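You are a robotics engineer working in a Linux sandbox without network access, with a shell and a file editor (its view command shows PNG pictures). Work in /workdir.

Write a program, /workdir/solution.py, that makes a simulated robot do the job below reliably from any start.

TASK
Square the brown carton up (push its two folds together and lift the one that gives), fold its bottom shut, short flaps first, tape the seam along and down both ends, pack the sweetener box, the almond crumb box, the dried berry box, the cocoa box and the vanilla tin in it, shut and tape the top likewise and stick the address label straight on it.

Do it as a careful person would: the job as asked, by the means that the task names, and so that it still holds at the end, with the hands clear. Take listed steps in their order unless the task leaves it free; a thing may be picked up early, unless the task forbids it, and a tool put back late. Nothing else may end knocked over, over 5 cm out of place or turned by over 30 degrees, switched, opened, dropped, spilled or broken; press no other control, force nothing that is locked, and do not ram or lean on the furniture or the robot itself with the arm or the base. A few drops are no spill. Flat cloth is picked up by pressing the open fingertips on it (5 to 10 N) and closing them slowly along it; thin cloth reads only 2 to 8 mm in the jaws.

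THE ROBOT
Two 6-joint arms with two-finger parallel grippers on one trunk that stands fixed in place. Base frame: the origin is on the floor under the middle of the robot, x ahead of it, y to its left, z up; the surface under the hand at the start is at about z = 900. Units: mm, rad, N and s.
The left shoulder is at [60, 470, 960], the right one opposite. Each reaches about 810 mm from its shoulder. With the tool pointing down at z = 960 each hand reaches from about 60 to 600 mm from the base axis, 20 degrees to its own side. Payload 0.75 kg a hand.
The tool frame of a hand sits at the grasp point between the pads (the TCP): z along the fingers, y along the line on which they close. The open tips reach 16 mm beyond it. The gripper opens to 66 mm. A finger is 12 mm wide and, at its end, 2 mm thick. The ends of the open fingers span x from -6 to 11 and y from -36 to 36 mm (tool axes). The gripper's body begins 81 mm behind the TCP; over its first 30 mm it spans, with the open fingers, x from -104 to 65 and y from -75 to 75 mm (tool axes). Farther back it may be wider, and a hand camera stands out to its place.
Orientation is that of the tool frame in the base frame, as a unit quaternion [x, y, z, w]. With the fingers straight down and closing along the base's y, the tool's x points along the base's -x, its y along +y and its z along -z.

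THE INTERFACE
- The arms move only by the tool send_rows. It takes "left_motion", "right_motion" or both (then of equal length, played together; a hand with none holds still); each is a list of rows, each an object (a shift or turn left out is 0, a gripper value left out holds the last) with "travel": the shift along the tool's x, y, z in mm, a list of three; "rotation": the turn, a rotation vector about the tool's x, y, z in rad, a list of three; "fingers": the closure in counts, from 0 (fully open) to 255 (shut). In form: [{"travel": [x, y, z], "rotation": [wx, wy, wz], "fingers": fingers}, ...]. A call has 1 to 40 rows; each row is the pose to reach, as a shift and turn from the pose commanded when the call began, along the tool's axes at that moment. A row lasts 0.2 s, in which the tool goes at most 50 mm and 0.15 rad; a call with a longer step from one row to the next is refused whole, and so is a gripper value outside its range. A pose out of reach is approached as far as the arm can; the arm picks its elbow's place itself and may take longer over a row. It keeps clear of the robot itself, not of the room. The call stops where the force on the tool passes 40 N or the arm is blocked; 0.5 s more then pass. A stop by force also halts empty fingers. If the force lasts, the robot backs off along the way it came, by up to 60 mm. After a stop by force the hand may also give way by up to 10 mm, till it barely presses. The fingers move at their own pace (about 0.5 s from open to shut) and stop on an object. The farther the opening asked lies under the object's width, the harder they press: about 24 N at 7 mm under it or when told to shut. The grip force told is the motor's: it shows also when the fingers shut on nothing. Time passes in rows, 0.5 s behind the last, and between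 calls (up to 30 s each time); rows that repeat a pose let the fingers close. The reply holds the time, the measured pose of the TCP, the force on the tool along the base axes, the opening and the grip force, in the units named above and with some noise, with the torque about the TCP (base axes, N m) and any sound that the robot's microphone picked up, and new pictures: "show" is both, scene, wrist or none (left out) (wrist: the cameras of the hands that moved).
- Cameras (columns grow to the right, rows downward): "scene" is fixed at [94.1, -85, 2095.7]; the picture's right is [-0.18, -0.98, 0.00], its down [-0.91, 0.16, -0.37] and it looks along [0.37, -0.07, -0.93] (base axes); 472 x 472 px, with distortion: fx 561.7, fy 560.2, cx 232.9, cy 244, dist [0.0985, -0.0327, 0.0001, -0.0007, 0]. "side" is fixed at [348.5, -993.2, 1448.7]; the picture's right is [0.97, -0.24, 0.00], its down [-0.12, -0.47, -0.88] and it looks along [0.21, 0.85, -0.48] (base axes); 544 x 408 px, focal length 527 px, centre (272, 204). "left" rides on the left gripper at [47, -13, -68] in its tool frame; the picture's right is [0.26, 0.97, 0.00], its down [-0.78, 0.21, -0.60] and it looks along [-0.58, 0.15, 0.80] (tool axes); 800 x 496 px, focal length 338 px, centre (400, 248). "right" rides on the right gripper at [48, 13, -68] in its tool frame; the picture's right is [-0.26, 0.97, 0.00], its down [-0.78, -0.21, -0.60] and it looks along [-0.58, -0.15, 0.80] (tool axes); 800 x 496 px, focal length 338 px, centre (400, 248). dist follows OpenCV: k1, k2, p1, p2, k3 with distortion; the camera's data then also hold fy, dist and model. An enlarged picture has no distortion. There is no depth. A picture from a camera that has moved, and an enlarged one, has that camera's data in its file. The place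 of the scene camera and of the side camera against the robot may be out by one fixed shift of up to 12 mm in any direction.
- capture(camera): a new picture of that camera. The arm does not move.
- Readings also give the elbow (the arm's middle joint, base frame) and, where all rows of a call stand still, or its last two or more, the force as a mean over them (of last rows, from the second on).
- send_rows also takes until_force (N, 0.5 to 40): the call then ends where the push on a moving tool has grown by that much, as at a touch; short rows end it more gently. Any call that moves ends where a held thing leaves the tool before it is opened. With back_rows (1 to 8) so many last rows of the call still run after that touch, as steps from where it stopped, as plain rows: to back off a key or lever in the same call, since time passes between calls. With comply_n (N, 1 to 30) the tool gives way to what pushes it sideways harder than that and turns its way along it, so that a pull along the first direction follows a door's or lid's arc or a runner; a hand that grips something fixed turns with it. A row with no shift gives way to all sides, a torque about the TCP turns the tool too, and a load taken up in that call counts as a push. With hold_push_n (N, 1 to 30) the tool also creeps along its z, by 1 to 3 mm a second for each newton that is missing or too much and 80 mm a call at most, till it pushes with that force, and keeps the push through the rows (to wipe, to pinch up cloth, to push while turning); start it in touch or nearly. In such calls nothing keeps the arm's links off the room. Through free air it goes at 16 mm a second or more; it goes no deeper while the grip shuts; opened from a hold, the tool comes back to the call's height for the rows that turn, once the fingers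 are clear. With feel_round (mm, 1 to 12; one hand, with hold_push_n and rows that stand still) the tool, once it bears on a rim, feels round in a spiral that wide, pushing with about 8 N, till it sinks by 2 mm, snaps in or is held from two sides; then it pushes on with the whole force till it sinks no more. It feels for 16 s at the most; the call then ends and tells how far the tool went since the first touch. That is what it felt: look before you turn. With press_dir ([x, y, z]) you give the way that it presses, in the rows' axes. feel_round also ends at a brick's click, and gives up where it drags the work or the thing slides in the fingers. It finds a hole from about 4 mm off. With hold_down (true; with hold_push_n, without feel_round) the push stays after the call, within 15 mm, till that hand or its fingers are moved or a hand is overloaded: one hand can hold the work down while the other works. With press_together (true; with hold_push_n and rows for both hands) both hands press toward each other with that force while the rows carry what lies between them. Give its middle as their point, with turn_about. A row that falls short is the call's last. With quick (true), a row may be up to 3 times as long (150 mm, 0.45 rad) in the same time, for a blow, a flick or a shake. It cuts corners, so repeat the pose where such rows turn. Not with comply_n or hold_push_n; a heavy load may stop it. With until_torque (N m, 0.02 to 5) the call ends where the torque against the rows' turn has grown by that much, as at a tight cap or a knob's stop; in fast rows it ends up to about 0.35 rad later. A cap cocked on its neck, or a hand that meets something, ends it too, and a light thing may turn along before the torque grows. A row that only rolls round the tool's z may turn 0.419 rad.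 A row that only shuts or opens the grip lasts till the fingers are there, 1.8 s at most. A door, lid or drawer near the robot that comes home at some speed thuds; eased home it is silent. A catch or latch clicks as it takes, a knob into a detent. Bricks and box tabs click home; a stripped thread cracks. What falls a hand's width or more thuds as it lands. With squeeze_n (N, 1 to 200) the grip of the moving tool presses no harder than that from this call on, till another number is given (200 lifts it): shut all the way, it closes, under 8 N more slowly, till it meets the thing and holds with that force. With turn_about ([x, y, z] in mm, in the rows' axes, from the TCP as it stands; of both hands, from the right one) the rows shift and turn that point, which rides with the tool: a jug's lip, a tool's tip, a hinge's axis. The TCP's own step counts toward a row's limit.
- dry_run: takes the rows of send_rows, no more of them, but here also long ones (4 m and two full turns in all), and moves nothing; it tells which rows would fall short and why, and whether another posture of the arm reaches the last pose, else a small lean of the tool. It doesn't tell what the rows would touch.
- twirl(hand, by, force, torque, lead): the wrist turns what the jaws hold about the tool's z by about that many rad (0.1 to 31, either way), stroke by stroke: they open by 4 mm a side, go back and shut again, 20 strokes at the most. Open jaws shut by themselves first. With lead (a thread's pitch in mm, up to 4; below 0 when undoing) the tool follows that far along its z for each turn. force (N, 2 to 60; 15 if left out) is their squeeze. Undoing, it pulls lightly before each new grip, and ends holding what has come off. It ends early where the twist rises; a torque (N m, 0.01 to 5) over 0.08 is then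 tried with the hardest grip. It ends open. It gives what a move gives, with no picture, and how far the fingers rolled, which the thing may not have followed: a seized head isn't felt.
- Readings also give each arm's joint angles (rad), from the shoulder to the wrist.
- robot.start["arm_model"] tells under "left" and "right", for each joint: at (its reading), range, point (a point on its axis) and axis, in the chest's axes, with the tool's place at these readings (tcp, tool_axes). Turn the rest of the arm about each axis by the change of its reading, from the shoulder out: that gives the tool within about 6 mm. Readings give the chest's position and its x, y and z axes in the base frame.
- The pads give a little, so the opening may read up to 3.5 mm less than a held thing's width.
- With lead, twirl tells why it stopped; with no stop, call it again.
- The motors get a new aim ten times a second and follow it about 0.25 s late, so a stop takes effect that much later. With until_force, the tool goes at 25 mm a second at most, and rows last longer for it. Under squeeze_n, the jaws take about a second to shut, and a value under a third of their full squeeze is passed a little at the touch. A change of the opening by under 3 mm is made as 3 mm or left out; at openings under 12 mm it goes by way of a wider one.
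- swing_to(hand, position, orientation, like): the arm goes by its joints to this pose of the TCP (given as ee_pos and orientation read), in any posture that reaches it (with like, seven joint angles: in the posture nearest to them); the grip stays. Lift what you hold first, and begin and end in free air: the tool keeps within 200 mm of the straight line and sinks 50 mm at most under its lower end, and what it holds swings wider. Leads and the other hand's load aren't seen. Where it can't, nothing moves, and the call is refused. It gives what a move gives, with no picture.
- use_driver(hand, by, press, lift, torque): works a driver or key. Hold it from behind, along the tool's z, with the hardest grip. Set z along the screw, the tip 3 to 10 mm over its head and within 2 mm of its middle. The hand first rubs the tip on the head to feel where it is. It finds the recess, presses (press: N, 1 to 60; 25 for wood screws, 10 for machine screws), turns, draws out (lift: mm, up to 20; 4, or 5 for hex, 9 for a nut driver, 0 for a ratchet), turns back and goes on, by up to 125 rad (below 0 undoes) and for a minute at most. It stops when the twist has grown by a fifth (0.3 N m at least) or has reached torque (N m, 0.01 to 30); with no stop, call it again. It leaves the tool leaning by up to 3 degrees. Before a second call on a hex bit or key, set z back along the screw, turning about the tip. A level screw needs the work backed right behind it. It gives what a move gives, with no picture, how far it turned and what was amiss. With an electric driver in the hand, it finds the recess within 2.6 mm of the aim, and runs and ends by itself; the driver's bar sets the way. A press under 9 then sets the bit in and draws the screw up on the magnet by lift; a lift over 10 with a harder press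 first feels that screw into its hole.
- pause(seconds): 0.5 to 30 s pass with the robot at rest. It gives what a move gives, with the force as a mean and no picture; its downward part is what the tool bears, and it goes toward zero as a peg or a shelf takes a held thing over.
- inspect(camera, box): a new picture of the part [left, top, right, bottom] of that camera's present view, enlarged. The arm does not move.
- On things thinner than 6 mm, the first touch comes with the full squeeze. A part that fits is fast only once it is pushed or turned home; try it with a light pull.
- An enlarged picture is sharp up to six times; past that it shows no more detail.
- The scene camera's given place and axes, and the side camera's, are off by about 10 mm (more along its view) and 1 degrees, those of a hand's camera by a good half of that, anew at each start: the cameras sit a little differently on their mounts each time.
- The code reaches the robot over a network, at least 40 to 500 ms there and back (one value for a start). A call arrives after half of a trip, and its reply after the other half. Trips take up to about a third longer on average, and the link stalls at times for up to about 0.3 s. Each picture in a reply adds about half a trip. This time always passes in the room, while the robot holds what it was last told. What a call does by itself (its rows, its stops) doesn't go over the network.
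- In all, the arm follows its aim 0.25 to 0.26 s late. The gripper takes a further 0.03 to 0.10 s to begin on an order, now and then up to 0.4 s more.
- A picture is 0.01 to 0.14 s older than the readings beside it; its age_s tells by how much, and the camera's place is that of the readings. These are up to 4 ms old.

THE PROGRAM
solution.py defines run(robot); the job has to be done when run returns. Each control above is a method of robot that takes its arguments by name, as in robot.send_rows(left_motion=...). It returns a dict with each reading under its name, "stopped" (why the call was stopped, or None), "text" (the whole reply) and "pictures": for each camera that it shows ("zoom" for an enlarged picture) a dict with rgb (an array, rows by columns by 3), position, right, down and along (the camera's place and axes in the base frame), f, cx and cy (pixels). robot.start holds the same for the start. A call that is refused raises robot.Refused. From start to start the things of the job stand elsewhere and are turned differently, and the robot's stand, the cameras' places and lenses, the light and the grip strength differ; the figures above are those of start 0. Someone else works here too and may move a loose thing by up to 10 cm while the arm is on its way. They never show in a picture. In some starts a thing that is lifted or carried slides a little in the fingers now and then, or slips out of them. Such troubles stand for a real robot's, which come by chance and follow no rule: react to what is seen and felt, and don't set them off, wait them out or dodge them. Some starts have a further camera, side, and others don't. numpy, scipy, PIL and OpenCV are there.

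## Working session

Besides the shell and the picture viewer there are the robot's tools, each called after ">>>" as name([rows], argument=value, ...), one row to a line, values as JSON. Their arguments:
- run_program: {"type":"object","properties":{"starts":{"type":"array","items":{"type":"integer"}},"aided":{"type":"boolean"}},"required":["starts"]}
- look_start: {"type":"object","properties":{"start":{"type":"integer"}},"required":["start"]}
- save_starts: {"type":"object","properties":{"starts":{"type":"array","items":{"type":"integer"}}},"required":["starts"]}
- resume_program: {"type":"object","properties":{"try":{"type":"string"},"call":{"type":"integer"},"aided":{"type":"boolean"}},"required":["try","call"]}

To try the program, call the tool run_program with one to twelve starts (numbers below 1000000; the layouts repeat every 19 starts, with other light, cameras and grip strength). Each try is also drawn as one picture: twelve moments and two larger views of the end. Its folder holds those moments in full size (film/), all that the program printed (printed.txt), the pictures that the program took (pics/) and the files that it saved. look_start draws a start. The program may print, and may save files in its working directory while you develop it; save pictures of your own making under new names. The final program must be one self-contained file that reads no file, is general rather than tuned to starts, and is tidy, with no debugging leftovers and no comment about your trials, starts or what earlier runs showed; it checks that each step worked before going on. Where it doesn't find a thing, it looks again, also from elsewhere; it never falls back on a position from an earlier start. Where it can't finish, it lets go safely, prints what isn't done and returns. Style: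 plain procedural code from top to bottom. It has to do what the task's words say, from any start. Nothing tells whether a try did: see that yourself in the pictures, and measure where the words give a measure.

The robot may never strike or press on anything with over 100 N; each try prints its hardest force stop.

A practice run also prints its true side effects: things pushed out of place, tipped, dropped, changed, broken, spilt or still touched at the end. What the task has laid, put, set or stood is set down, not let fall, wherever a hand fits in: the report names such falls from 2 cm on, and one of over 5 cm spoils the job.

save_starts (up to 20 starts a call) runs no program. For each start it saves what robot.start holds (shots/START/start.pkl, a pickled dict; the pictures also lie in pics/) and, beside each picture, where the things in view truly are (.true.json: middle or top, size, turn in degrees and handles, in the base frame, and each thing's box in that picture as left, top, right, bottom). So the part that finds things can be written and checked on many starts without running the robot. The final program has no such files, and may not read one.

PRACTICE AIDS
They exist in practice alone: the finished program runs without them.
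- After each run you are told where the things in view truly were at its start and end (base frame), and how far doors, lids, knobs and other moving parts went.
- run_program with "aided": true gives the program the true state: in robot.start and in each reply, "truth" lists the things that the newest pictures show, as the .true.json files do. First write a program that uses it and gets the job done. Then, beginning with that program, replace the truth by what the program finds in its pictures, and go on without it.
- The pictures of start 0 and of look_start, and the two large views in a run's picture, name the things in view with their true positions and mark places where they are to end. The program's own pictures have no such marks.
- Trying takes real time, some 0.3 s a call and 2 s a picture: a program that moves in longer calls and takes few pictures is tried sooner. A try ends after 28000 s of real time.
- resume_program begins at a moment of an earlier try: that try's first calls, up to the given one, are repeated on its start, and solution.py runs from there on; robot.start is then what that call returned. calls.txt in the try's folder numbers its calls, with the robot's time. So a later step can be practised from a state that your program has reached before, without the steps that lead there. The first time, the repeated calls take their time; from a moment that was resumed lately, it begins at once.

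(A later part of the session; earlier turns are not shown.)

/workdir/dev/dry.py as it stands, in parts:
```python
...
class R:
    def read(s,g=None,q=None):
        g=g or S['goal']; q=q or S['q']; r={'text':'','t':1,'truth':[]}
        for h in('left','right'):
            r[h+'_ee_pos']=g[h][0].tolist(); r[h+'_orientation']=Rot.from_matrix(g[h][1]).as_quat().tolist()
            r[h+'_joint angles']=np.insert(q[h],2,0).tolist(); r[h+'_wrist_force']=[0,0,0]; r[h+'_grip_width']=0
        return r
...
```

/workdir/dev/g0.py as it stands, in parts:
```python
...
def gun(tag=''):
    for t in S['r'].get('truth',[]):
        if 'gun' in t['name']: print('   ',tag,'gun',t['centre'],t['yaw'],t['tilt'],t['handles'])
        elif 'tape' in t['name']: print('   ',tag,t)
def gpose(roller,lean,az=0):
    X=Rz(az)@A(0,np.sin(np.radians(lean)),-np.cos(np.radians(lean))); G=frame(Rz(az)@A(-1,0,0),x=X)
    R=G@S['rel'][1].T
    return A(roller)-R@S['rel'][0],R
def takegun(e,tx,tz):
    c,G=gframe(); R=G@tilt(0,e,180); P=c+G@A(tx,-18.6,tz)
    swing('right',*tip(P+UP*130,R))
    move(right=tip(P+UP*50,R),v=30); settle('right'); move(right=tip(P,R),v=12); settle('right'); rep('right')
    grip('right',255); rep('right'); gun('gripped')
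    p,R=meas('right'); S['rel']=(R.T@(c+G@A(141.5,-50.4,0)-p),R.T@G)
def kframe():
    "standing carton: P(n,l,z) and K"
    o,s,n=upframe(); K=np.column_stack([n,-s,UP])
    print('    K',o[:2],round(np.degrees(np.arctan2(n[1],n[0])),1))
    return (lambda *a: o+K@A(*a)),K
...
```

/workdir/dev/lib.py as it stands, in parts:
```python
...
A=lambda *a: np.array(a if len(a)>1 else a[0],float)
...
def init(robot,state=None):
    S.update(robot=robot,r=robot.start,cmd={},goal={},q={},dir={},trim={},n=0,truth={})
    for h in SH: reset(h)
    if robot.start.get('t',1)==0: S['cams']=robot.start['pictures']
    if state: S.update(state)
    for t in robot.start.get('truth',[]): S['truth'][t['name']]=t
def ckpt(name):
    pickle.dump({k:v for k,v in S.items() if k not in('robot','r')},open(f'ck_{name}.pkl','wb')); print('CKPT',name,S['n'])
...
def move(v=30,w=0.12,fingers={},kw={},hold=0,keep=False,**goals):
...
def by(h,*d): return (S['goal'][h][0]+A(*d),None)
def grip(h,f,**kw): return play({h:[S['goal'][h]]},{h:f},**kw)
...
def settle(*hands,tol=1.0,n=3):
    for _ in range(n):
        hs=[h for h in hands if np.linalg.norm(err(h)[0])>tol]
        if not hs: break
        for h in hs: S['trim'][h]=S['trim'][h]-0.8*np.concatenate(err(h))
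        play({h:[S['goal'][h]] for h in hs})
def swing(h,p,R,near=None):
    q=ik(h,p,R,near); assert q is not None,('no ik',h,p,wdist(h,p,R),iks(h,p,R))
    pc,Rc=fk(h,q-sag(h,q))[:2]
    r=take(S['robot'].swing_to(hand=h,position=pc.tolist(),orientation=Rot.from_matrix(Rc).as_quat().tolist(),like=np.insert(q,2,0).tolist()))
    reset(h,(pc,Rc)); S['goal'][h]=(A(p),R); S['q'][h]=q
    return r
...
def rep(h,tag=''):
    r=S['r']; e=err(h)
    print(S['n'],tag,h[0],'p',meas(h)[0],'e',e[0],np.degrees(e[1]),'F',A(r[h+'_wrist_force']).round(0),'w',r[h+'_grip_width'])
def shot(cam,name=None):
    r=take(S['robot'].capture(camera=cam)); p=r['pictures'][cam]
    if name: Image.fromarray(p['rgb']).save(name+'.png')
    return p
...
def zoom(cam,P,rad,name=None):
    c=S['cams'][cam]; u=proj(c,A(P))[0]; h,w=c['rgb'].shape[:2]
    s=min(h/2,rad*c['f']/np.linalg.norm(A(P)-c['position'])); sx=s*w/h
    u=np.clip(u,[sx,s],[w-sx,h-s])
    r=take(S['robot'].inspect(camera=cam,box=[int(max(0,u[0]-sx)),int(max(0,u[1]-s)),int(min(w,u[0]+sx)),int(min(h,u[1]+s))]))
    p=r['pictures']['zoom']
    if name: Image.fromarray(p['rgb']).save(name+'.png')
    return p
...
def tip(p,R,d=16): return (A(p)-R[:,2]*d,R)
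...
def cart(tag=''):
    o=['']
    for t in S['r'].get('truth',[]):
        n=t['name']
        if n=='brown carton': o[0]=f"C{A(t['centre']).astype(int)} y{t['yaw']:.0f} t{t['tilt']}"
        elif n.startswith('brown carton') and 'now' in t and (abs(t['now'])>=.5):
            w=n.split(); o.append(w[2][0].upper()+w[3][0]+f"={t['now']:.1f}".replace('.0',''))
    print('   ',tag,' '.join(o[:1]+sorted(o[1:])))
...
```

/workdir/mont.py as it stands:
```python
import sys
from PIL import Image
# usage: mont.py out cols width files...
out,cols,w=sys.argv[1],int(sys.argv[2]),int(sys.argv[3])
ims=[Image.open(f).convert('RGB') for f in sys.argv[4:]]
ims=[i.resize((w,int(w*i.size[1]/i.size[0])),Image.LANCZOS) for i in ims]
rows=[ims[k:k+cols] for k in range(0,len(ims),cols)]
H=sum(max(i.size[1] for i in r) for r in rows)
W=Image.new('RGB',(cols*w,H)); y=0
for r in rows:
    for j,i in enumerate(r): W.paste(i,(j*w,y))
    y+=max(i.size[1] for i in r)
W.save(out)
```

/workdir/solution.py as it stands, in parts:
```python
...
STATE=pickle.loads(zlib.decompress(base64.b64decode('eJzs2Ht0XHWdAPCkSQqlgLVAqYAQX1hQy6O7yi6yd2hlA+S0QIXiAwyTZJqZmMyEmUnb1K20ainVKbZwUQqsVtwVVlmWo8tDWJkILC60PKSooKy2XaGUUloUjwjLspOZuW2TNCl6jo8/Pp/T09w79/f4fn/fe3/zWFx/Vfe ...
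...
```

```bash
cd /workdir/dev; cat lib.py; cat g0.py; cat g1.py; cat e15.py; cat mk.py
```

```text
import numpy as np, cv2, time, pickle
from PIL import Image
from scipy.spatial.transform import Rotation as Rot
np.set_printoptions(precision=1, suppress=True, linewidth=200)
A=lambda *a: np.array(a if len(a)>1 else a[0],float)
def unit(v): v=A(v); return v/np.linalg.norm(v)
def rv(v): return Rot.from_rotvec(v).as_matrix()
def logr(R): return Rot.from_matrix(R).as_rotvec()
def Ry_(a): c,s=np.cos(a),np.sin(a); return np.array([[c,0,s],[0,1,0],[-s,0,c]])
def Rz_(a): c,s=np.cos(a),np.sin(a); return np.array([[c,-s,0],[s,c,0],[0,0,1]])
def Rz(d): return Rz_(np.radians(d))
def Ry(d): return Ry_(np.radians(d))
def Rx(d): return rv([np.radians(d),0,0])
def frame(z,y=None,x=None):
    z=unit(z)
    if y is not None:
        y=A(y); y=unit(y-z*(y@z)); x=np.cross(y,z)
    else:
        x=A(x); x=unit(x-z*(x@z)); y=np.cross(z,x)
    return np.column_stack([x,y,z])
DOWN=frame([0,0,-1],[0,1,0]); UP=A(0,0,1)
def tilt(az,el,roll=0): return Rz(az)@Ry(90+el)@Rz(roll)
SH={'left':A(60,470,960),'right':A(60,-470,960)}
L1,L2,L3,OFF=305.94,300.0,200.0,0.1974
QLO=A(-3.054,-1.815,0.035,-3.054,-1.8326,-3.054); QHI=A(3.054,1.2217,3.1067,3.054,2.199,3.054)
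SGN={'left':-1,'right':1}
def fk(h,q):
    s=SGN[h]; B=Rz_(s*q[0]); F=B@Ry_(q[1]+q[2])
    R=F@Rz_(s*q[3])@Ry_(q[4])@Rz_(s*q[5])
    e=SH[h]+B@Ry_(q[1]+OFF)[:,2]*L1; w=e+F[:,2]*L2
    return w+R[:,2]*L3,R,e,w
def iks(h,p,R):
    s=SGN[h]; d=A(p)-R[:,2]*L3-SH[h]; D=np.linalg.norm(d)
    if D>L1+L2-2 or D<60: return []
    az=np.arctan2(d[1],d[0]); th=np.arctan2(np.hypot(d[0],d[1]),d[2])
    a=np.arccos((L1*L1+D*D-L2*L2)/(2*L1*D)); b=np.arccos((L2*L2+D*D-L1*L1)/(2*L2*D))
    q1=th-a-OFF; q2=th+b-q1
    M=(Rz_(az)@Ry_(q1+q2)).T@R; out=[]
    for g in (1,-1):
        q4=g*np.arccos(np.clip(M[2,2],-1,1))
        out.append(A(s*az,q1,q2,s*np.arctan2(g*M[1,2],g*M[0,2]),q4,s*np.arctan2(g*M[2,1],-g*M[2,0])))
    return out
def ik(h,p,R,near=None):
    qs=[q for q in iks(h,p,R) if (q>QLO+.03).all() and (q<QHI-.03).all()]
    if not qs: return None
    if near is None: return qs[0]
    return min(qs,key=lambda q:np.abs(q-near)[3:].sum())
def wdist(h,p,R): return np.linalg.norm(A(p)-R[:,2]*L3-SH[h])
FR=A(.0045,.008,.008,.0024,.003,.005)
def sag(h,q):
    p,R,el,w=fk(h,q); u=A(np.cos(q[0]*SGN[h]),np.sin(q[0]*SGN[h]),0)
    g=[(el-SH[h])@u/300,(w-el)@u/300,R[:,2]@u]; tz=np.cross(R[:,2],-UP)
    return A(0,.0164*g[0]+.0097*g[1]+.0047*g[2],.011*g[1]-.002*g[2],.015*SGN[h]*tz@unit(w-el),.005*tz@R@Rz_(-SGN[h]*q[5])[:,1],0)
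S={}
def meas(h,r=None):
    r=r or S['r']
    return A(r[h+'_ee_pos']),Rot.from_quat(r[h+'_orientation']).as_matrix()
def joints(h): return np.delete(A(S['r'][h+'_joint angles']),2)
def reset(h,cmd=None):
    S['goal'][h]=meas(h); S['q'][h]=joints(h); S['dir'][h]=np.zeros(6); S['trim'][h]=np.zeros(6)
    S['cmd'][h]=cmd or fk(h,joints(h)-sag(h,joints(h)))[:2]
def init(robot,state=None):
    S.update(robot=robot,r=robot.start,cmd={},goal={},q={},dir={},trim={},n=0,truth={})
    for h in SH: reset(h)
    if robot.start.get('t',1)==0: S['cams']=robot.start['pictures']
    if state: S.update(state)
    for t in robot.start.get('truth',[]): S['truth'][t['name']]=t
def ckpt(name):
    pickle.dump({k:v for k,v in S.items() if k not in('robot','r')},open(f'ck_{name}.pkl','wb')); print('CKPT',name,S['n'])
def take(r):
    S['n']+=1
    S['r']={**S['r'],**r}
    for t in r.get('truth',[]): S['truth'][t['name']]=t
    if r.get('stopped'): print('  STOP',S['n'],r['stopped'])
    for k in r:
        if 'sound' in k or 'heard' in k: print('  SOUND',k,r[k])
    return r
def interp(p0,R0,p1,R1,n):
    w=logr(R0.T@R1)
    return [(p0+(p1-p0)*k/n,R0@rv(w*k/n)) for k in range(1,n+1)]
def nsteps(p0,R0,p1,R1,v,w):
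    return max(1,int(np.ceil(max(np.linalg.norm(p1-p0)/v,np.linalg.norm(logr(R0.T@R1))/w)-1e-9)))
def commands(h,path,keep=False):
    out=[]; q=S['q'][h]; d=S['dir'][h]; trim=S['trim'][h]; g=S['goal'][h]
    for p,R in path:
        if not keep: trim=trim*np.exp(-np.linalg.norm(p-g[0])/200-np.linalg.norm(logr(R.T@g[1])))
        g=(p,R)
        qn=ik(h,p+trim[:3],rv(trim[3:])@R,q)
        if qn is None or np.abs(qn-q).max()>0.9: raise ValueError(f'{h} cannot reach {p} z={R[:,2]*100} d={wdist(h,p,R):.0f} q={q} -> {iks(h,p,R)}')
        d=np.clip(d+(qn-q)/(.5*FR),-1,1); q=qn
        out.append(fk(h,q-sag(h,q)+FR*d)[:2])
    return out,(q,d,trim,g)
def play(paths,fingers={},keep=False,**kw):
    n=max(len(p) for p in paths.values()); cm={}; st={}
    for h,path in paths.items(): cm[h],st[h]=commands(h,(list(path)+[path[-1]]*n)[:n],keep)
    for h in paths: S['q'][h],S['dir'][h],S['trim'][h],S['goal'][h]=st[h]
    rows={h:[] for h in paths}; cur=dict(S['cmd'])
    for i in range(n):
        m=max(nsteps(*cur[h],*cm[h][i],49,.148) for h in paths)
        for h in paths:
            f=fingers.get(h); f=f[min(i,len(f)-1)] if isinstance(f,list) else f
            rows[h]+=[(p,R,f) for p,R in interp(*cur[h],*cm[h][i],m)]; cur[h]=cm[h][i]
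    n=len(rows[h]); size=int(np.ceil(n/np.ceil(n/40))); k=0
    while k<n:
        args={}; m=size
        for h in paths:
            for i,(p,R,f) in enumerate(rows[h][k:k+size]):
                if np.linalg.norm(logr(S['cmd'][h][1].T@R))>2.8: m=min(m,i); break
        for h in paths:
            p0,R0=S['cmd'][h]
            args[h+'_motion']=[{'travel':(R0.T@(p-p0)).tolist(),'rotation':logr(R0.T@R).tolist(),**({} if f is None else {'fingers':int(f)})} for p,R,f in rows[h][k:k+m]]
            S['cmd'][h]=rows[h][k:k+m][-1][:2]
        k+=m
        r=take(S['robot'].send_rows(**args,**kw))
        if 'short' in r['text']: print('  SHORT',S['n'],[l for l in r['text'].split('\n') if 'short' in l])
        if r.get('stopped'):
            for h in paths: reset(h,meas(h))
            break
    return r
def move(v=30,w=0.12,fingers={},kw={},hold=0,keep=False,**goals):
    goals={h:(g if isinstance(g,list) else [g]) for h,g in goals.items()}
    m=max(len(g) for g in goals.values())
    paths={h:[] for h in goals}; cur={h:S['goal'][h] for h in goals}
    for i in range(m):
        nx={}
        for h,g in goals.items():
            p,R=g[min(i,len(g)-1)]
            nx[h]=(cur[h][0] if p is None else A(p),cur[h][1] if R is None else R)
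        n=max(nsteps(*cur[h],*nx[h],v,w) for h in goals)
        for h in goals: paths[h]+=interp(*cur[h],*nx[h],n)
        cur=nx
    for h in goals: paths[h]+=[paths[h][-1]]*hold
    return play(paths,fingers,keep,**kw)
def by(h,*d): return (S['goal'][h][0]+A(*d),None)
def grip(h,f,**kw): return play({h:[S['goal'][h]]},{h:f},**kw)
def err(h):
    p,R=meas(h); pc,Rc=S['goal'][h]
    return p-pc,logr(R@Rc.T)
def settle(*hands,tol=1.0,n=3):
    for _ in range(n):
        hs=[h for h in hands if np.linalg.norm(err(h)[0])>tol]
        if not hs: break
        for h in hs: S['trim'][h]=S['trim'][h]-0.8*np.concatenate(err(h))
        play({h:[S['goal'][h]] for h in hs})
def swing(h,p,R,near=None):
    q=ik(h,p,R,near); assert q is not None,('no ik',h,p,wdist(h,p,R),iks(h,p,R))
    pc,Rc=fk(h,q-sag(h,q))[:2]
    r=take(S['robot'].swing_to(hand=h,position=pc.tolist(),orientation=Rot.from_matrix(Rc).as_quat().tolist(),like=np.insert(q,2,0).tolist()))
    reset(h,(pc,Rc)); S['goal'][h]=(A(p),R); S['q'][h]=q
    return r
def touch(h,d,far,step=4):
    d=unit(d); gone=0; slow=0
    while gone<far:
        p=meas(h)[0]; move(**{h:by(h,d*step)},v=step/2,keep=True); gone+=step
        if (meas(h)[0]-p)@d<0.25*step and err(h)[0]@d<-2.5: return True
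    return False
def rep(h,tag=''):
    r=S['r']; e=err(h)
    print(S['n'],tag,h[0],'p',meas(h)[0],'e',e[0],np.degrees(e[1]),'F',A(r[h+'_wrist_force']).round(0),'w',r[h+'_grip_width'])
def shot(cam,name=None):
    r=take(S['robot'].capture(camera=cam)); p=r['pictures'][cam]
    if name: Image.fromarray(p['rgb']).save(name+'.png')
    return p
def proj(c,P):
    d=np.atleast_2d(P)-c['position']; z=d@c['along']; x=d@c['right']/z; y=d@c['down']/z
    if 'dist' in c:
        k=c['dist']; r2=x*x+y*y; g=1+k[0]*r2+k[1]*r2*r2+k[4]*r2**3
        x,y=x*g+2*k[2]*x*y+k[3]*(r2+2*x*x),y*g+k[2]*(r2+2*y*y)+2*k[3]*x*y
    return np.column_stack([c['cx']+c['f']*x,c['cy']+c.get('fy',c['f'])*y])
def zoom(cam,P,rad,name=None):
    c=S['cams'][cam]; u=proj(c,A(P))[0]; h,w=c['rgb'].shape[:2]
    s=min(h/2,rad*c['f']/np.linalg.norm(A(P)-c['position'])); sx=s*w/h
    u=np.clip(u,[sx,s],[w-sx,h-s])
    r=take(S['robot'].inspect(camera=cam,box=[int(max(0,u[0]-sx)),int(max(0,u[1]-s)),int(min(w,u[0]+sx)),int(min(h,u[1]+s))]))
    p=r['pictures']['zoom']
    if name: Image.fromarray(p['rgb']).save(name+'.png')
    return p
def T(name): return S['truth'].get(name) or S['truth'].get('brown carton '+name)
def tip(p,R,d=16): return (A(p)-R[:,2]*d,R)
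def az(h,p): return np.degrees(np.arctan2(p[1]-SH[h][1],p[0]-SH[h][0]))
def cart(tag=''):
    o=['']
    for t in S['r'].get('truth',[]):
        n=t['name']
        if n=='brown carton': o[0]=f"C{A(t['centre']).astype(int)} y{t['yaw']:.0f} t{t['tilt']}"
        elif n.startswith('brown carton') and 'now' in t and (abs(t['now'])>=.5):
            w=n.split(); o.append(w[2][0].upper()+w[3][0]+f"={t['now']:.1f}".replace('.0',''))
    print('   ',tag,' '.join(o[:1]+sorted(o[1:])))
def handpts(h,w=0):
    P=[]
    for s in (1,-1):
        for z,xs,ys in [(-20,(-15,19),(0,14)),(-52,(-29,29),(3,27)),(-75,(-20,20),(27,))]:
            P+=[(x,s*(w/2+y),z,0) for x in xs for y in ys]
    P+=[(x,y,z,0) for x in(-22,22) for y in(-75,-50,-25,0,25,50,75) for z in(-78,-108)]
    P+=[(55,15*SGN[h],-76,14),(35,15*SGN[h],-86,6)]+[(x,y,z,0) for x in(-104,-80,-55) for y in(-22,22) for z in(-98,-140)]
    P+=[(0,0,z,35) for z in(-135,-165,-200)]
    return A(P)
def body(h,p,R,w=0,q=None):
    P=handpts(h,w); out=np.column_stack([p+P[:,:3]@R.T,P[:,3]])
    q=ik(h,p,R) if q is None else q
    if q is not None:
        _,_,e,wr=fk(h,q); out=np.vstack([out,[[*(wr+(e-wr)*t),36] for t in np.linspace(.15,1,7)]])
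    return out
def sdf(P,ob):
    c,R,hs=ob; d=(P[:,:3]-c)@R
    d=np.abs(d)-hs if len(hs)==3 else np.column_stack([np.hypot(d[:,0],d[:,1])-hs[0],np.abs(d[:,2])-hs[1]])
    return np.linalg.norm(np.maximum(d,0),axis=1)+np.minimum(d.max(1),0)-(P[:,3] if P.shape[1]>3 else 0)
def clear(h,p,R,obs,w=0):
    P=body(h,p,R,w); return min((round(float(sdf(P,o).min())),n) for n,o in obs.items())
def gunobs(c,yaw):
    R=Rz(yaw); c=A(c[0],c[1],929)
    return {'roll':(c+R@A(37,9,0),R,A(54,29)),'handle':(c+R@A(-90,-18,-5),R,A(64,11,23)),'guntip':(c+R@A(120,-40,0),R,A(34,24,29))}
def world():
    o={}
    for n in ['sweetener box','almond crumb box','dried berry box','cocoa box','vanilla tin']:
        t=T(n); o[n.split()[0]]=(A(t['centre']),Rz(t['yaw']),A(t['size'])/2)
    s=S.setdefault('S0',A(T('sweetener box')['centre'])*[1,1,0])
    o['board']=(s+A(-90,45,907),np.eye(3),A(150,160,7)); o['feeder']=(s+A(-13,130,951),np.eye(3),A(62,60,38))
    o['sheet']=(s+A(185,-505,1033),Ry(30),A(5,230,155)); o['counter']=(s+A(40,0,880),np.eye(3),A(300,1500,20))
    t=T('red tape gun'); o.update(gunobs(t['centre'],t['yaw']) if t else gunobs(s+A(-90,-670,0),0))
    return o
def cframe():
    t=T('brown carton'); y=np.radians(t['yaw']); es=A(np.cos(y),np.sin(y),0); eu=A(-np.sin(y),np.cos(y),0)
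    o=A(t['centre'])-105*es; o[2]=0
    return (lambda s,u,z: o+s*es+u*eu+z*UP),t['yaw']+90,es,eu
def fing(p,R,side,w=66,d=16):
    "pose that puts the tip of the finger on the tool's side*y at p"
    return (A(p)-R[:,2]*d-R[:,1]*side*(w/2+1),R)
def auto(robot,state=None):
    "begin from a resumed call without a checkpoint"
    init(robot,state)
def box():
    "true frame of the squared carton: origin mid, axes s (left->right), u (bottom->top), n (front->back)"
    f,b,l=[A(T(n)['centre']) for n in('brown carton','back wall','left wall')]
    o=(f+b)/2; n=unit(b-f); s=unit(o-l); u=unit(np.cross(n,s)); s=np.cross(u,n)
    return o,np.column_stack([s,u,n])
def upframe():
    "standing carton: centre (xy), right dir s, far dir n"
    o,B=box(); n=unit(B[:,2]*[1,1,0]); s=np.cross(n,UP)
    return o*[1,1,0],s,n
def gframe():
    t=T('red tape gun'); return A(t['centre']),Rz(t['yaw'])
def gun(tag=''):
    for t in S['r'].get('truth',[]):
        if 'gun' in t['name']: print('   ',tag,'gun',t['centre'],t['yaw'],t['tilt'],t['handles'])
        elif 'tape' in t['name']: print('   ',tag,t)
def gpose(roller,lean,az=0):
    X=Rz(az)@A(0,np.sin(np.radians(lean)),-np.cos(np.radians(lean))); G=frame(Rz(az)@A(-1,0,0),x=X)
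    R=G@S['rel'][1].T
    return A(roller)-R@S['rel'][0],R
def takegun(e,tx,tz):
    c,G=gframe(); R=G@tilt(0,e,180); P=c+G@A(tx,-18.6,tz)
    swing('right',*tip(P+UP*130,R))
    move(right=tip(P+UP*50,R),v=30); settle('right'); move(right=tip(P,R),v=12); settle('right'); rep('right')
    grip('right',255); rep('right'); gun('gripped')
    p,R=meas('right'); S['rel']=(R.T@(c+G@A(141.5,-50.4,0)-p),R.T@G)
def kframe():
    "standing carton: P(n,l,z) and K"
    o,s,n=upframe(); K=np.column_stack([n,-s,UP])
    print('    K',o[:2],round(np.degrees(np.arctan2(n[1],n[0])),1))
    return (lambda *a: o+K@A(*a)),K
def arc(half,H,th,r,off=3):
    t=np.radians(th); return half-r*np.sin(t)+off*np.cos(t), H+r*np.cos(t)+off*np.sin(t)
def wall(name):
    "frame of a wall of the standing carton: W(along, out, z), K=(along,out,up)"
    o=A(T('brown carton')['centre'])/2+A(T('back wall')['centre'])/2; o[2]=0
    n=unit((A(T('back wall')['centre'])-o)*[1,1,0]); l=(A(T('left wall')['centre'])-o)*[1,1,0]; l=unit(l)
    if l@np.cross(UP,n)<0: n=-n
    c,e={'left':(l*105,n),'right':(-l*105,-n),'far':(n*72.5,-l),'near':(-n*72.5,l)}[name]
    K=np.column_stack([e,np.cross(UP,e),UP])
    return (lambda *a: o+c+K@A(*a)),K
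def fold(name,H,last,along=10,beta=8,t1=50,more=None,to=None):
    W,K=wall(name); sg=1 if K[0,0]-K[1,0]*0.3>0 else -1
    if name in('near','far'): sg=1 if K[1,0]>0 else -1; beta=abs(beta)
    B=Rz(0 if sg>0 else 180)@tilt(0,90-beta,0)
    def at(t,r,lam,w=0,a=along):
        R=K@Rx(lam)@B; o,z=arc(0,0,t,r,0)
        return tip(W(a*sg,o,H+z)-(K@Rx(lam))[:,1]*w/2,R)
    move(right=[at(0,98,0),at(0,84,0)],v=30,fingers={'right':90}); settle('right'); move(right=at(0,54,0),v=10); grip('right',255); rep('right'); cart('pinch')
    if to:
        P,K0=kframe(); D=Rz(to[2])@K0.T; W0=W; o0=P(0,0,0)
        W=lambda *a: A(to[0],to[1],0)+D@(W0(*a)-o0); K=D@K
        move(right=at(0,55,0),v=8,w=.04); cart('moved'); kframe()
    move(right=[at(t,50,t) for t in np.linspace(0,t1,6)],v=5,w=.06,keep=True); cart('bent')
    ws=[8,14,20,26,32,38,44,44]
    play({'right':[at(t1+3+k,50,t1,w) for k,w in enumerate(ws)]},{'right':[255-w*255/66 for w in [3]+ws[:-1]]},keep=True); rep('right'); cart('open')
    a2=20 if name in('left','right') else along
    move(right=[at(t1+12,49,t1*.66,44),at(t1+16,48,t1*.33,44),at(t1+20,47,0,44,a2)],v=10,w=.1); rep('right'); cart('upright')
    for ts in ([80,90],[105,120],[last]):
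        if ts[-1]<=last: move(right=[at(t,45,0,44,a2) for t in ts],v=6); rep('right'); cart(ts[-1])
    if more: move(right=at(more,45,0,44,a2),v=6); rep('right'); cart(more)
    move(right=[at(t,50,0,44,a2) for t in (115,90,65,40) if t<last]+[at(25,95,0,44,a2)],v=15); cart('free'); kframe()
def crease(name,H,w1=21,hold=8):
    W,K=wall(name); sg=1 if name=='left' else -1; R=K@Rz(0 if sg>0 else 180)@tilt(0,82,0)
    def on(t,r=42,w=66): o,z=arc(0,0,t,r,1.5); return tip(W(20*sg,o+w/2,H+z),R)
    move(right=[on(35,100),on(60,48)],fingers={'right':0},v=20); settle('right')
    move(right=[on(90),on(112),on(130)],v=7); cart('130')
    ws=np.linspace(66,w1,8); play({'right':[on(t,42,w) for t,w in zip(np.linspace(130,152,8),ws)]},{'right':[255-w*255/66 for w in ws]})
    take(S["robot"].pause(seconds=hold)); rep('right'); cart('squeezed')
    play({'right':[on(t,42,w) for t,w in zip(np.linspace(152,130,4),np.linspace(w1,66,4))]},{'right':[255-w*255/66 for w in np.linspace(w1,66,4)]})
    move(right=[on(105),on(80),on(35,100)],v=15); cart('free')
def shift(to,H,along=0,beta=35):
    W,K=wall('far'); R=K@Rz(180)@tilt(0,90-beta,0)
    move(right=[tip(W(-along,0,H+98),R),tip(W(-along,0,H+84),R)],v=30,fingers={'right':90}); settle('right'); move(right=tip(W(-along,0,H+54),R),v=10); grip('right',255)
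    P,K0=kframe(); D=Rz(to[2])@K0.T; p,R=S['goal']['right']
    move(right=(A(to[0],to[1],0)+D@(p-P(0,0,0)),D@R),v=8,w=.04); move(right=by('right',0,0,-3)); grip('right',150); move(right=by('right',*(-(D@R)[:,2]*50)),v=15); cart('moved')
    if S.get('dry'):
        for n,t in S['truth'].items():
            if 'brown carton' in n and 'centre' in t: t['centre']=A(to[0],to[1],0)+D@(A(t['centre'])-P(0,0,0))
def longflaps(H,l=84,r=56):
    P,K=kframe(); RL=K@tilt(-90,36,0); RR=K@tilt(80,42,0)
    def L(t,off=7): n,z=arc(72.5,H,t,r,off); return tip(P(-n,l,z),RL)
    def R(t,off=7): n,z=arc(72.5,H,t,r,off); return tip(P(n,l,z),RR)
    move(left=tip(P(-110,l+90,H+80),RL))
    move(right=tip(P(100,l-40,H+88),RR),fingers={'right':255})
    move(left=L(0,30),right=R(0,30),fingers={'left':255},v=20); settle('left','right')
    for ts in ([0,15,30],[45,60],[75,90]):
        move(left=[L(t,7-t/15) for t in ts],right=[R(t,7-t/15) for t in ts],v=7); rep('left'); rep('right'); cart()
    move(left=by('left',0,0,-12),right=by('right',0,0,-8),keep=True); take(S['robot'].pause(seconds=8)); rep('left'); cart('held')
    zoom('side',P(0,0,H),200,'s0')
    move(left=[L(70),L(45),L(30,30)],right=[R(70),R(45),R(30,30)],v=12); cart('free')
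def run(robot):
    init(robot,STATE)
    P,K=kframe(); H=1070; psi=20
    move(right=by('right',0,0,40)); move(right=(A(380,-420,1210),None),left=by('left',-20,40,30))
    S['truth']['red tape gun']={'centre':[470,-550,929],'yaw':0}
    takegun(50,-42,-21)
    move(right=by('right',0,0,170),v=20); gun('lifted')
    swing('right',*gpose(P(0,-190,H-20),0,psi)); gun('up')
    RL=K@tilt(-90,37,0)
    move(left=tip(P(0,85,H+55),RL),fingers={'left':0},v=20); settle('left')
    move(left=tip(P(0,85,H-5),RL),v=8); move(left=by('left',0,0,-20),keep=True); rep('left'); cart('held')
    move(right=gpose(P(0,-135,H-45),0,psi),v=15); settle('right'); gun(); ckpt('ready')
    zoom('side',P(0,-100,H),150,'s0')
    move(right=gpose(P(0,-102,H-45),0,psi),v=4,keep=True,hold=5); rep('right'); cart(); gun()
    zoom('side',P(0,-100,H),90,'s1')
    move(right=gpose(P(0,-102,H-5),0,psi),v=5,keep=True); rep('right'); cart(); ckpt('up')
    zoom('side',P(0,-100,H),90,'s2')
#!/usr/bin/env python3
"mk.py [run:ckpt] files... -> solution.py"
import sys,pickle,base64,zlib,glob,numpy as np
a=sys.argv[1:]; pre='STATE=None\n'
if ':' in a[0]:
    run,ck=a.pop(0).split(':'); d=glob.glob(f'/workdir/runs/{run}*')[0]
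    st=pickle.load(open(f'{d}/ck_{ck}.pkl','rb'))
    for c in st.get('cams',{}).values(): c['rgb']=np.zeros_like(c['rgb'])
    print(d.split('/')[-1],'call',st['n'])
    pre='import pickle,base64,zlib\nSTATE=pickle.loads(zlib.decompress(base64.b64decode(%r)))\n'%base64.b64encode(zlib.compress(pickle.dumps(st))).decode()
open('/workdir/solution.py','w').write(pre+''.join(open('/workdir/dev/'+f).read()+'\n' for f in a))
```

```bash
cd /workdir/dev; python3 - <<'E'
s=open('g0.py').read()
s=s.replace("    swing('right',*tip(P+UP*130,R))","    grip('right',0); swing('right',*tip(P+UP*130,R))")
s=s.replace("move(right=tip(P,R),v=12); settle('right'); rep('right')","move(right=tip(P,R),v=12); rep('right')")
open('g0.py','w').write(s)
s=open('e15.py').read().replace('takegun(50,','takegun(45,')
open('e15.py','w').write(s)
E
./mk.py 041:long lib.py g0.py g1.py e15.py; python3 dry.py | tail -20
```

```text
041_start16 call 158
dry ok 15 calls
```

>>> resume_program(try="041_start16", call=158, aided=true)

```text
start 16: the program ran to its end; ended at 587 s after 26 calls; force stops 0; side effects: parcel back bottom is still touched; parcel front bottom is still touched; parcel gun is still touched; picture: runs/043_start16/film.png
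truly, at the start (base frame, mm): brown carton middle [475.0, -195.0, 902.0], turned -90.0 degrees; sweetener box middle [560.0, 120.0, 932.0], turned -90.0 degrees; brown carton inside top [432.0, -195.0, 976.0], turned -90.0 degrees; almond crumb box middle [560.0, 40.0, 932.0], turned -90.0 degrees; dried berry box middle [385.0, 175.0, 931.0], turned -90.0 degrees; cocoa box middle [385.0, 265.0, 931.0], turned -90.0 degrees; vanilla tin middle [400.0, 80.0, 934.0], turned -90.0 degrees; address label middle [521.0, 250.0, 989.0], turned -90.0 degrees; brown carton left bottom flap middle [393.0, -162.0, 908.0], turned to 0.0 degrees (shut 90.0, open 0.0); brown carton front bottom flap middle [389.0, -195.0, 902.0], turned to 0.0 degrees (shut 90.0, open 0.0); brown carton left wall middle [475.0, -162.0, 908.0], turned to 2.0 degrees (shut 90.0, open 0.0); brown carton back bottom flap middle [389.0, -340.0, 911.0], turned to 0.0 degrees (shut 90.0, open 0.0); brown carton left top flap middle [556.0, -162.0, 908.0], turned to 0.0 degrees (shut 90.0, open 0.0); brown carton right bottom flap middle [393.0, -373.0, 904.0], turned to -0.0 degrees (shut 90.0, open 0.0); brown carton front top flap middle [560.0, -195.0, 902.0], turned to 0.0 degrees (shut 90.0, open 0.0); brown carton back wall middle [475.0, -340.0, 911.0], turned to 178.0 degrees (shut 90.0, open 0.0)
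truly, at the end (base frame, mm): brown carton middle [304.0, -258.0, 1026.0], turned -71.0 degrees; sweetener box middle [560.0, 120.0, 932.0], turned -90.0 degrees; brown carton inside top [373.0, -232.0, 1068.0], turned -71.0 degrees; almond crumb box middle [560.0, 40.0, 932.0], turned -90.0 degrees; dried berry box middle [385.0, 175.0, 931.0], turned -90.0 degrees; cocoa box middle [385.0, 265.0, 931.0], turned -90.0 degrees; vanilla tin middle [400.0, 80.0, 934.0], turned -90.0 degrees; address label middle [521.0, 250.0, 989.0], turned -90.0 degrees; brown carton left bottom flap middle [351.0, -164.0, 1066.0], turned to 91.1 degrees (shut 90.0, open 0.0); brown carton left wall middle [339.0, -131.0, 1021.0], turned to 91.0 degrees (shut 90.0, open 0.0); red tape gun middle [436.0, -384.0, 1206.0], turned -11.0 degrees; brown carton front bottom flap middle [338.0, -243.0, 1077.0], turned to 84.5 degrees (shut 90.0, open 0.0); brown carton back bottom flap middle [408.0, -217.0, 1074.0], turned to 90.3 degrees (shut 90.0, open 0.0); brown carton back wall middle [444.0, -207.0, 1026.0], turned to 89.0 degrees (shut 90.0, open 0.0); brown carton left top flap middle [341.0, -134.0, 940.0], turned to -0.9 degrees (shut 90.0, open 0.0); brown carton right bottom flap middle [395.0, -297.0, 1074.0], turned to 90.0 degrees (shut 90.0, open 0.0)
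truly, parts that move: brown carton left bottom flap turns from 90 (shut) to 0 (open) degrees: 0 at the start, 0 to 91.1 on the way, 91.1 at the end; brown carton front bottom flap turns from 90 (shut) to 0 (open) degrees: 0 at the start, 0 to 84.7 on the way, 84.5 at the end; brown carton left wall turns from 90 (shut) to 0 (open) degrees: 2 at the start, 2 to 91 on the way, 91 at the end; brown carton back bottom flap turns from 90 (shut) to 0 (open) degrees: 0 at the start, 0 to 90.3 on the way, 90.3 at the end; brown carton left top flap turns from 90 (shut) to 0 (open) degrees: 0 at the start, -0.9 to 0 on the way, -0.9 at the end; brown carton right bottom flap turns from 90 (shut) to 0 (open) degrees: -0 at the start, -0 to 90 on the way, 90 at the end; brown carton front top flap turns from 90 (shut) to 0 (open) degrees: 0 at the start, 0 to 1 on the way, 1 at the end; brown carton back wall turns from 90 (shut) to 0 (open) degrees: 178 at the start, 89 to 178 on the way, 89 at the end
    K [ 376.5 -237.5] 20.1
167  r p [ 416.9 -569.4  921.3] e [ 0.2 -0.8  2. ] [-0.  -0.4 -0.3] F [ 0. -1.  3.] w 65.8
168  r p [ 416.7 -570.6  920.5] e [ 0.  -2.   1.2] [ 0.1 -0.4 -0.6] F [ 0. -1.  4.] w 22.1
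    gripped gun [473.0, -552.0, 929.0] 0.0 0 [[380.0, -570.0, 929.0]]
    lifted gun [470.0, -545.0, 1081.0] 4.0 7 [[378.0, -569.0, 1092.0]]
    up gun [467.0, -457.0, 1182.0] 11.0 93 [[455.0, -443.0, 1275.0]]
175  l p [ 343.5 -147.2 1084.4] e [ 0.7 -1.5 29.8] [-3.2 -1.4  0.5] F [ 4. -9. 13.] w 65.9
    held C[ 307 -263 1021] y-71 t90 Bb=90.3 Bw=89 Fb=84.7 Lb=91.1 Lt=-0.9 Lw=91 Rb=90
     gun [445.0, -407.0, 1166.0] 5.0 94 [[430.0, -392.0, 1258.0]]
CKPT ready 179
181  r p [ 431.5 -365.9 1220.1] e [ 1.7 -7.5  0.3] [-1.4 -0.9 -0.6] F [ 9. -3.  2.] w 21.7
     C[ 305 -260 1024] y-71 t90 Bb=90.3 Bw=89 Fb=84.6 Lb=91.1 Lt=-0.9 Lw=91 Rb=90
     gun [436.0, -388.0, 1165.0] -13.0 94 [[421.0, -370.0, 1257.0]]
183  r p [ 431.2 -362.3 1259.9] e [ 1.4 -3.9  0.1] [-1.1 -0.7 -0.4] F [ -6.  -4. -13.] w 21.7
     C[ 304 -258 1026] y-71 t90 Bb=90.3 Bw=89 Fb=84.5 Lb=91.1 Lt=-0.9 Lw=91 Rb=90
CKPT up 183
```

```bash
cd /workdir; python3 mont.py pics/m.png 3 600 runs/043_start16/s0.png runs/043_start16/s1.png runs/043_start16/s2.png; ls runs/043_start16 runs/043_start16/film
```

```text
runs/043_start16:
calls.txt
ck_ready.pkl
ck_up.pkl
film
film.png
pics
printed.txt
s0.png
s1.png
s2.png
solution.py

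runs/043_start16/film:
00_535s.png
01_535s.png
02_535s.png
03_565s.png
04_565s.png
05_565s.png
06_565s.png
07_565s.png
08_565s.png
09_587s.png
10_587s.png
11_587s.png
```

View /workdir/pics/m.png

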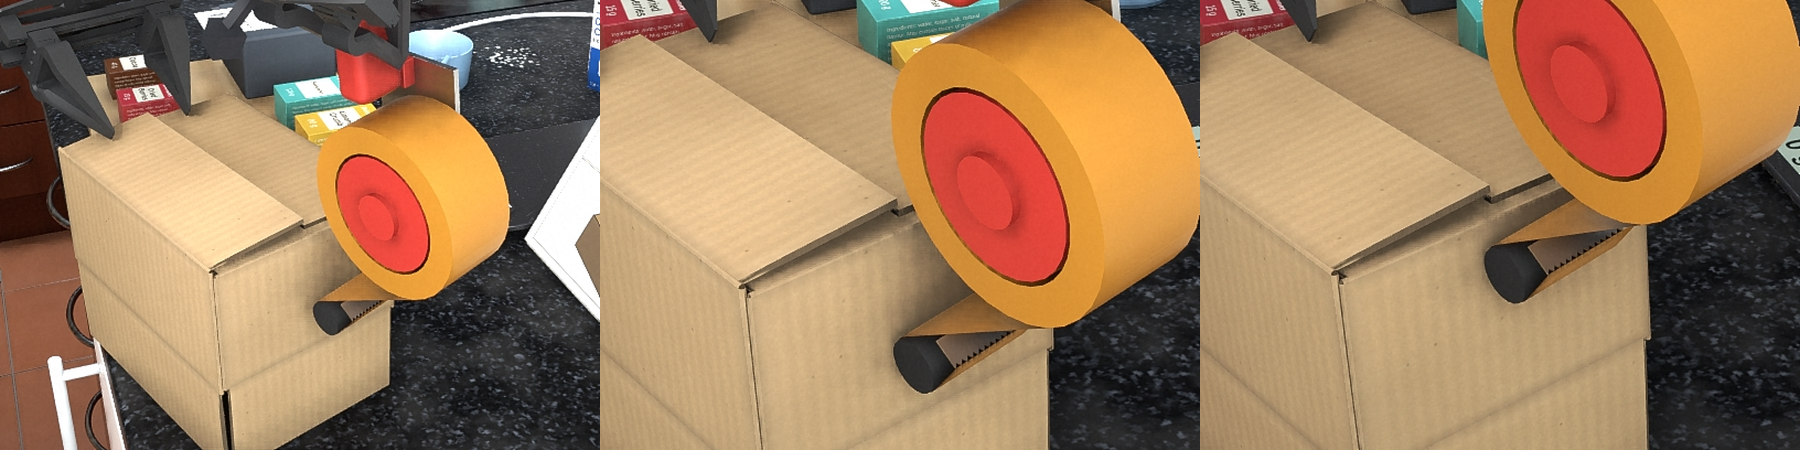

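```bash
cd /workdir/dev; cat > e16.py <<'E'
def run(robot):
    init(robot,STATE)
    P,K=kframe(); H=1070; psi=20
    move(right=gpose(P(0,-100,H+30),0,psi),v=8); move(right=gpose(P(0,-80,H+30),0,psi),v=8); settle('right'); rep('right'); cart(); gun()
    r=move(right=gpose(P(0,-80,H+5),0,psi),v=4,keep=True,hold=8); print(r['text'][:1500].split('truth')[0]); rep('right'); cart(); gun()
    zoom('side',P(0,-70,H),90,'s0')
    r=move(right=gpose(P(0,-20,H+5),0,psi),v=5,keep=True); print({k:v for k,v in r.items() if k not in('truth','pictures','text')}); rep('right'); cart(); gun(); ckpt('mid')
    zoom('side',P(0,-50,H),90,'s1')
    shot('left','s2')
E
./mk.py 043:up lib.py g0.py g1.py e16.py
```

```text
043_start16 call 183
```

>>> resume_program(try="043_start16", call=183, aided=true)

```text
start 16: the program ran to its end; ended at 604 s after 10 calls; force stops 0; side effects: parcel back bottom is still touched; parcel gun is still touched; picture: runs/044_start16/film.png
truly, at the start (base frame, mm): brown carton middle [475.0, -195.0, 902.0], turned -90.0 degrees; sweetener box middle [560.0, 120.0, 932.0], turned -90.0 degrees; brown carton inside top [432.0, -195.0, 976.0], turned -90.0 degrees; almond crumb box middle [560.0, 40.0, 932.0], turned -90.0 degrees; dried berry box middle [385.0, 175.0, 931.0], turned -90.0 degrees; cocoa box middle [385.0, 265.0, 931.0], turned -90.0 degrees; vanilla tin middle [400.0, 80.0, 934.0], turned -90.0 degrees; address label middle [521.0, 250.0, 989.0], turned -90.0 degrees; brown carton left bottom flap middle [393.0, -162.0, 908.0], turned to 0.0 degrees (shut 90.0, open 0.0); brown carton front bottom flap middle [389.0, -195.0, 902.0], turned to 0.0 degrees (shut 90.0, open 0.0); brown carton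 left wall middle [475.0, -162.0, 908.0], turned to 2.0 degrees (shut 90.0, open 0.0); brown carton back bottom flap middle [389.0, -340.0, 911.0], turned to 0.0 degrees (shut 90.0, open 0.0); brown carton left top flap middle [556.0, -162.0, 908.0], turned to 0.0 degrees (shut 90.0, open 0.0); brown carton right bottom flap middle [393.0, -373.0, 904.0], turned to -0.0 degrees (shut 90.0, open 0.0); brown carton front top flap middle [560.0, -195.0, 902.0], turned to 0.0 degrees (shut 90.0, open 0.0); brown carton back wall middle [475.0, -340.0, 911.0], turned to 178.0 degrees (shut 90.0, open 0.0)
truly, at the end (base frame, mm): brown carton middle [308.0, -260.0, 1021.0], turned -69.0 degrees; sweetener box middle [560.0, 120.0, 932.0], turned -90.0 degrees; brown carton inside top [378.0, -234.0, 1064.0], turned -69.0 degrees; almond crumb box middle [560.0, 40.0, 932.0], turned -90.0 degrees; dried berry box middle [385.0, 175.0, 931.0], turned -90.0 degrees; cocoa box middle [385.0, 265.0, 931.0], turned -90.0 degrees; vanilla tin middle [400.0, 80.0, 934.0], turned -90.0 degrees; address label middle [521.0, 250.0, 989.0], turned -90.0 degrees; brown carton left bottom flap middle [353.0, -170.0, 1065.0], turned to 91.1 degrees (shut 90.0, open 0.0); brown carton left wall middle [341.0, -136.0, 1021.0], turned to 88.2 degrees (shut 90.0, open 0.0); red tape gun middle [404.0, -303.0, 1227.0], turned 2.0 degrees; brown carton front bottom flap middle [343.0, -247.0, 1069.0], turned to 90.4 degrees (shut 90.0, open 0.0); brown carton back bottom flap middle [414.0, -224.0, 1069.0], turned to 90.3 degrees (shut 90.0, open 0.0); brown carton back wall middle [449.0, -211.0, 1021.0], turned to 91.8 degrees (shut 90.0, open 0.0); brown carton left top flap middle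 [341.0, -135.0, 940.0], turned to -0.8 degrees (shut 90.0, open 0.0); brown carton right bottom flap middle [404.0, -301.0, 1065.0], turned to 90.3 degrees (shut 90.0, open 0.0)
truly, parts that move: brown carton left bottom flap turns from 90 (shut) to 0 (open) degrees: 0 at the start, 0 to 91.1 on the way, 91.1 at the end; brown carton front bottom flap turns from 90 (shut) to 0 (open) degrees: 0 at the start, 0 to 90.4 on the way, 90.4 at the end; brown carton left wall turns from 90 (shut) to 0 (open) degrees: 2 at the start, 2 to 91 on the way, 88.2 at the end; brown carton back bottom flap turns from 90 (shut) to 0 (open) degrees: 0 at the start, 0 to 90.3 on the way, 90.3 at the end; brown carton left top flap turns from 90 (shut) to 0 (open) degrees: 0 at the start, -0.9 to 0 on the way, -0.8 at the end; brown carton right bottom flap turns from 90 (shut) to 0 (open) degrees: -0 at the start, -0 to 90.3 on the way, 90.3 at the end; brown carton front top flap turns from 90 (shut) to 0 (open) degrees: 0 at the start, 0 to 1 on the way, 1 at the end; brown carton back wall turns from 90 (shut) to 0 (open) degrees: 178 at the start, 89 to 178 on the way, 91.8 at the end
[ 308 -260 1021] y-69 t90 Bb=90 Bw=91.8 Fb=83.9 Lb=91.1 Lt=-0.9 Lw=88.2 Rb=89.7
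     gun [424.0, -356.0, 1237.0] -6.0 93 [[411.0, -339.0, 1330.0]]
  SOUND heard rip
t: 597.9
left_ee_pos: [341.4, -147.2, 1084.0]
left_orientation: [0.506, 0.721, -0.266, 0.391]
left_wrist_force: [0.6, -1.2, 10.1]
left_mean force: [0.59, -1.5, 9.67]
left_wrist_torque: [0.04, -0.18, 0.01]
left_grip_width: 65.9
left_finger_force: 0.0
left_joint angles: [1.122, 0.572, 0.0, 0.949, 0.122, 0.641, -0.162]
left_elbow: [152.2, 278.2, 1180.1]
right_ee_pos: [414.7, -335.5, 1282.2]
right_orientation: [-0.154, 0.905, 0.07, 0.391]
right_wrist_force: [4.9, 0.0, 11.0]
right_mean force: [4.55, -0.07, 10.77]
right_wrist_torque: [0.09, 0.34, 0.07]
right_grip_width: 21.7
right_finger_force: 28.6
right_joint angles: [0.372, -0.274, 0.0, 1.306, -0.019, 1.293, 0.031]
right_elbow: [38.1, -479.1, 1265.0]
right joints allow a turn about the tool's z of: [2.967, -2.967]
chest position: [-0.3, -0.0, 960.0]
chest axes: [[1.0, 0.0, 0.0002], [0.0, 1.0, -0.0001], [-0.0002, 0.0001, 1.0]]
heard: rip
189  r p [ 414.7 -335.5 1282.2] e [-4.9 -2.7 12.4] [ 0.5 -2.1 -0.4] F [ 5.  0. 11.] w 21.7
     C[ 308 -260 1021] y-69 t90 Bb=90.3 Bw=91.8 Fb=90.4 Lb=91.1 Lt=-0.8 Lw=88.2 Rb=90.2
     gun [420.0, -356.0, 1226.0] 5.0 96 [[404.0, -341.0, 1319.0]]
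  SOUND heard rip, rip
{'stopped': None, 't': 602.1, 'left_ee_pos': [341.4, -147.2, 1084.0], 'left_orientation': [0.507, 0.721, -0.266, 0.391], 'left_wrist_force': [0.2, -2.2, 9.5], 'left_wrist_torque': [0.05, -0.22, 0.02], 'left_grip_width': 65.9, 'left_finger_force': 0.0, 'left_joint angles': [1.122, 0.572, 0.0, 0.949, 0.122, 0.641, -0.164], 'left_elbow': [152.2, 278.2, 1180.1], 'right_ee_pos': [398.7, -280.8, 1282.2], 'right_orientation': [-0.152, 0.905, 0.068, 0.391], 'right_wrist_force': [-2.4, -4.6, -2.3], 'right_wrist_torque': [0.13, -0.06, 0.12], 'right_grip_width': 21.7, 'right_finger_force': 29.4, 'right_joint angles': [0.609, -0.236, 0.0, 1.271, -0.202, 1.314, 0.244], 'right_elbow': [50.1, -477.2, 1266.0], "right joints allow a turn about the tool's z of": [2.793, -3.316], 'chest position': [-0.2, 0.1, 960.0], 'chest axes': [[1.0, 0.0, 0.0002], [0.0, 1.0, -0.0001], [-0.0002, 0.0001, 1.0]], 'heard': 'rip, rip'}
191  r p [ 398.7 -280.8 1282.2] e [-0.3 -4.4 12.4] [ 0.4 -2.1 -0.7] F [-2. -5. -2.] w 21.7
     C[ 308 -260 1021] y-69 t90 Bb=90.3 Bw=91.8 Fb=90.4 Lb=91.1 Lt=-0.8 Lw=88.2 Rb=90.3
     gun [404.0, -303.0, 1227.0] 2.0 95 [[388.0, -288.0, 1319.0]]
CKPT mid 191
```

```bash
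cd /workdir; python3 mont.py pics/m.png 3 600 runs/044_start16/s0.png runs/044_start16/s1.png runs/044_start16/s2.png
```

```text
(no output)
```

View /workdir/pics/m.png

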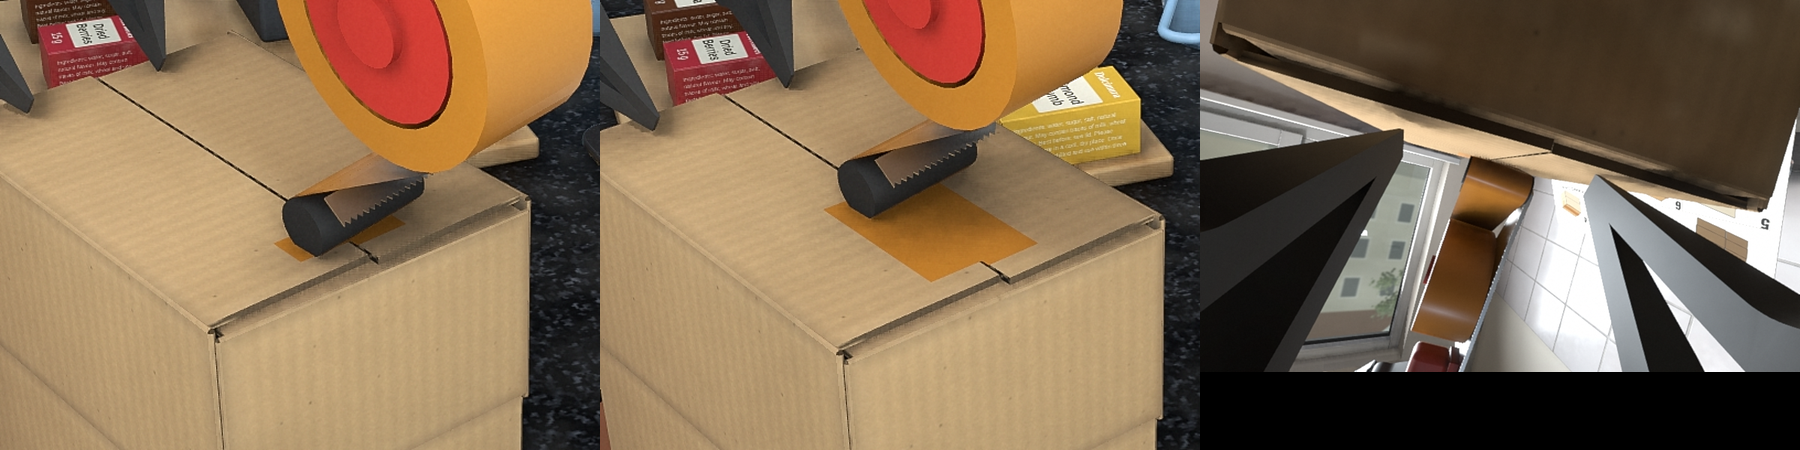

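```bash
cd /workdir
cd dev; cat > e17.py <<'E'
def run(robot):
    init(robot,STATE)
    P,K=kframe(); H=1070; psi=21
    move(left=by('left',0,0,60)); move(left=(A(330,250,1200),None)); cart('free')
    for l,dz in ((0,10),(20,12),(40,14),(60,16),(80,10),(100,8)):
        move(right=gpose(P(0,l,H+dz),0,psi),v=5,keep=True); rep('right',l)
    cart(); gun(); ckpt('end')
    zoom('side',P(0,0,H),150,'s0')
    move(right=gpose(P(0,100,H+8),-35,psi),v=8,keep=True); rep('right'); cart(); gun()
    for l,dz in ((110,6),(113,-5),(112,-20),(110,-40)):
        move(right=gpose(P(0,l,H+dz),-35,psi),v=4,keep=True); rep('right',l); cart()
    zoom('side',P(0,50,H),150,'s1'); shot('left','s2')
E
./mk.py 044:mid lib.py g0.py g1.py e17.py; python3 dry.py | tail -5
```

```text
044_start16 call 191
run : move(right=gpose(P(0,100,H+8),-35,psi),v=8,keep=True); rep('right'); cart(); gun()
ValueError('right cannot reach [ 325.1  -63.8 1255.9] z=[ 79.2 -10.3 -60.2] d=606 q=[ 1.3  0.5  0.4 -1.   1.8  0.3] -> []')
```

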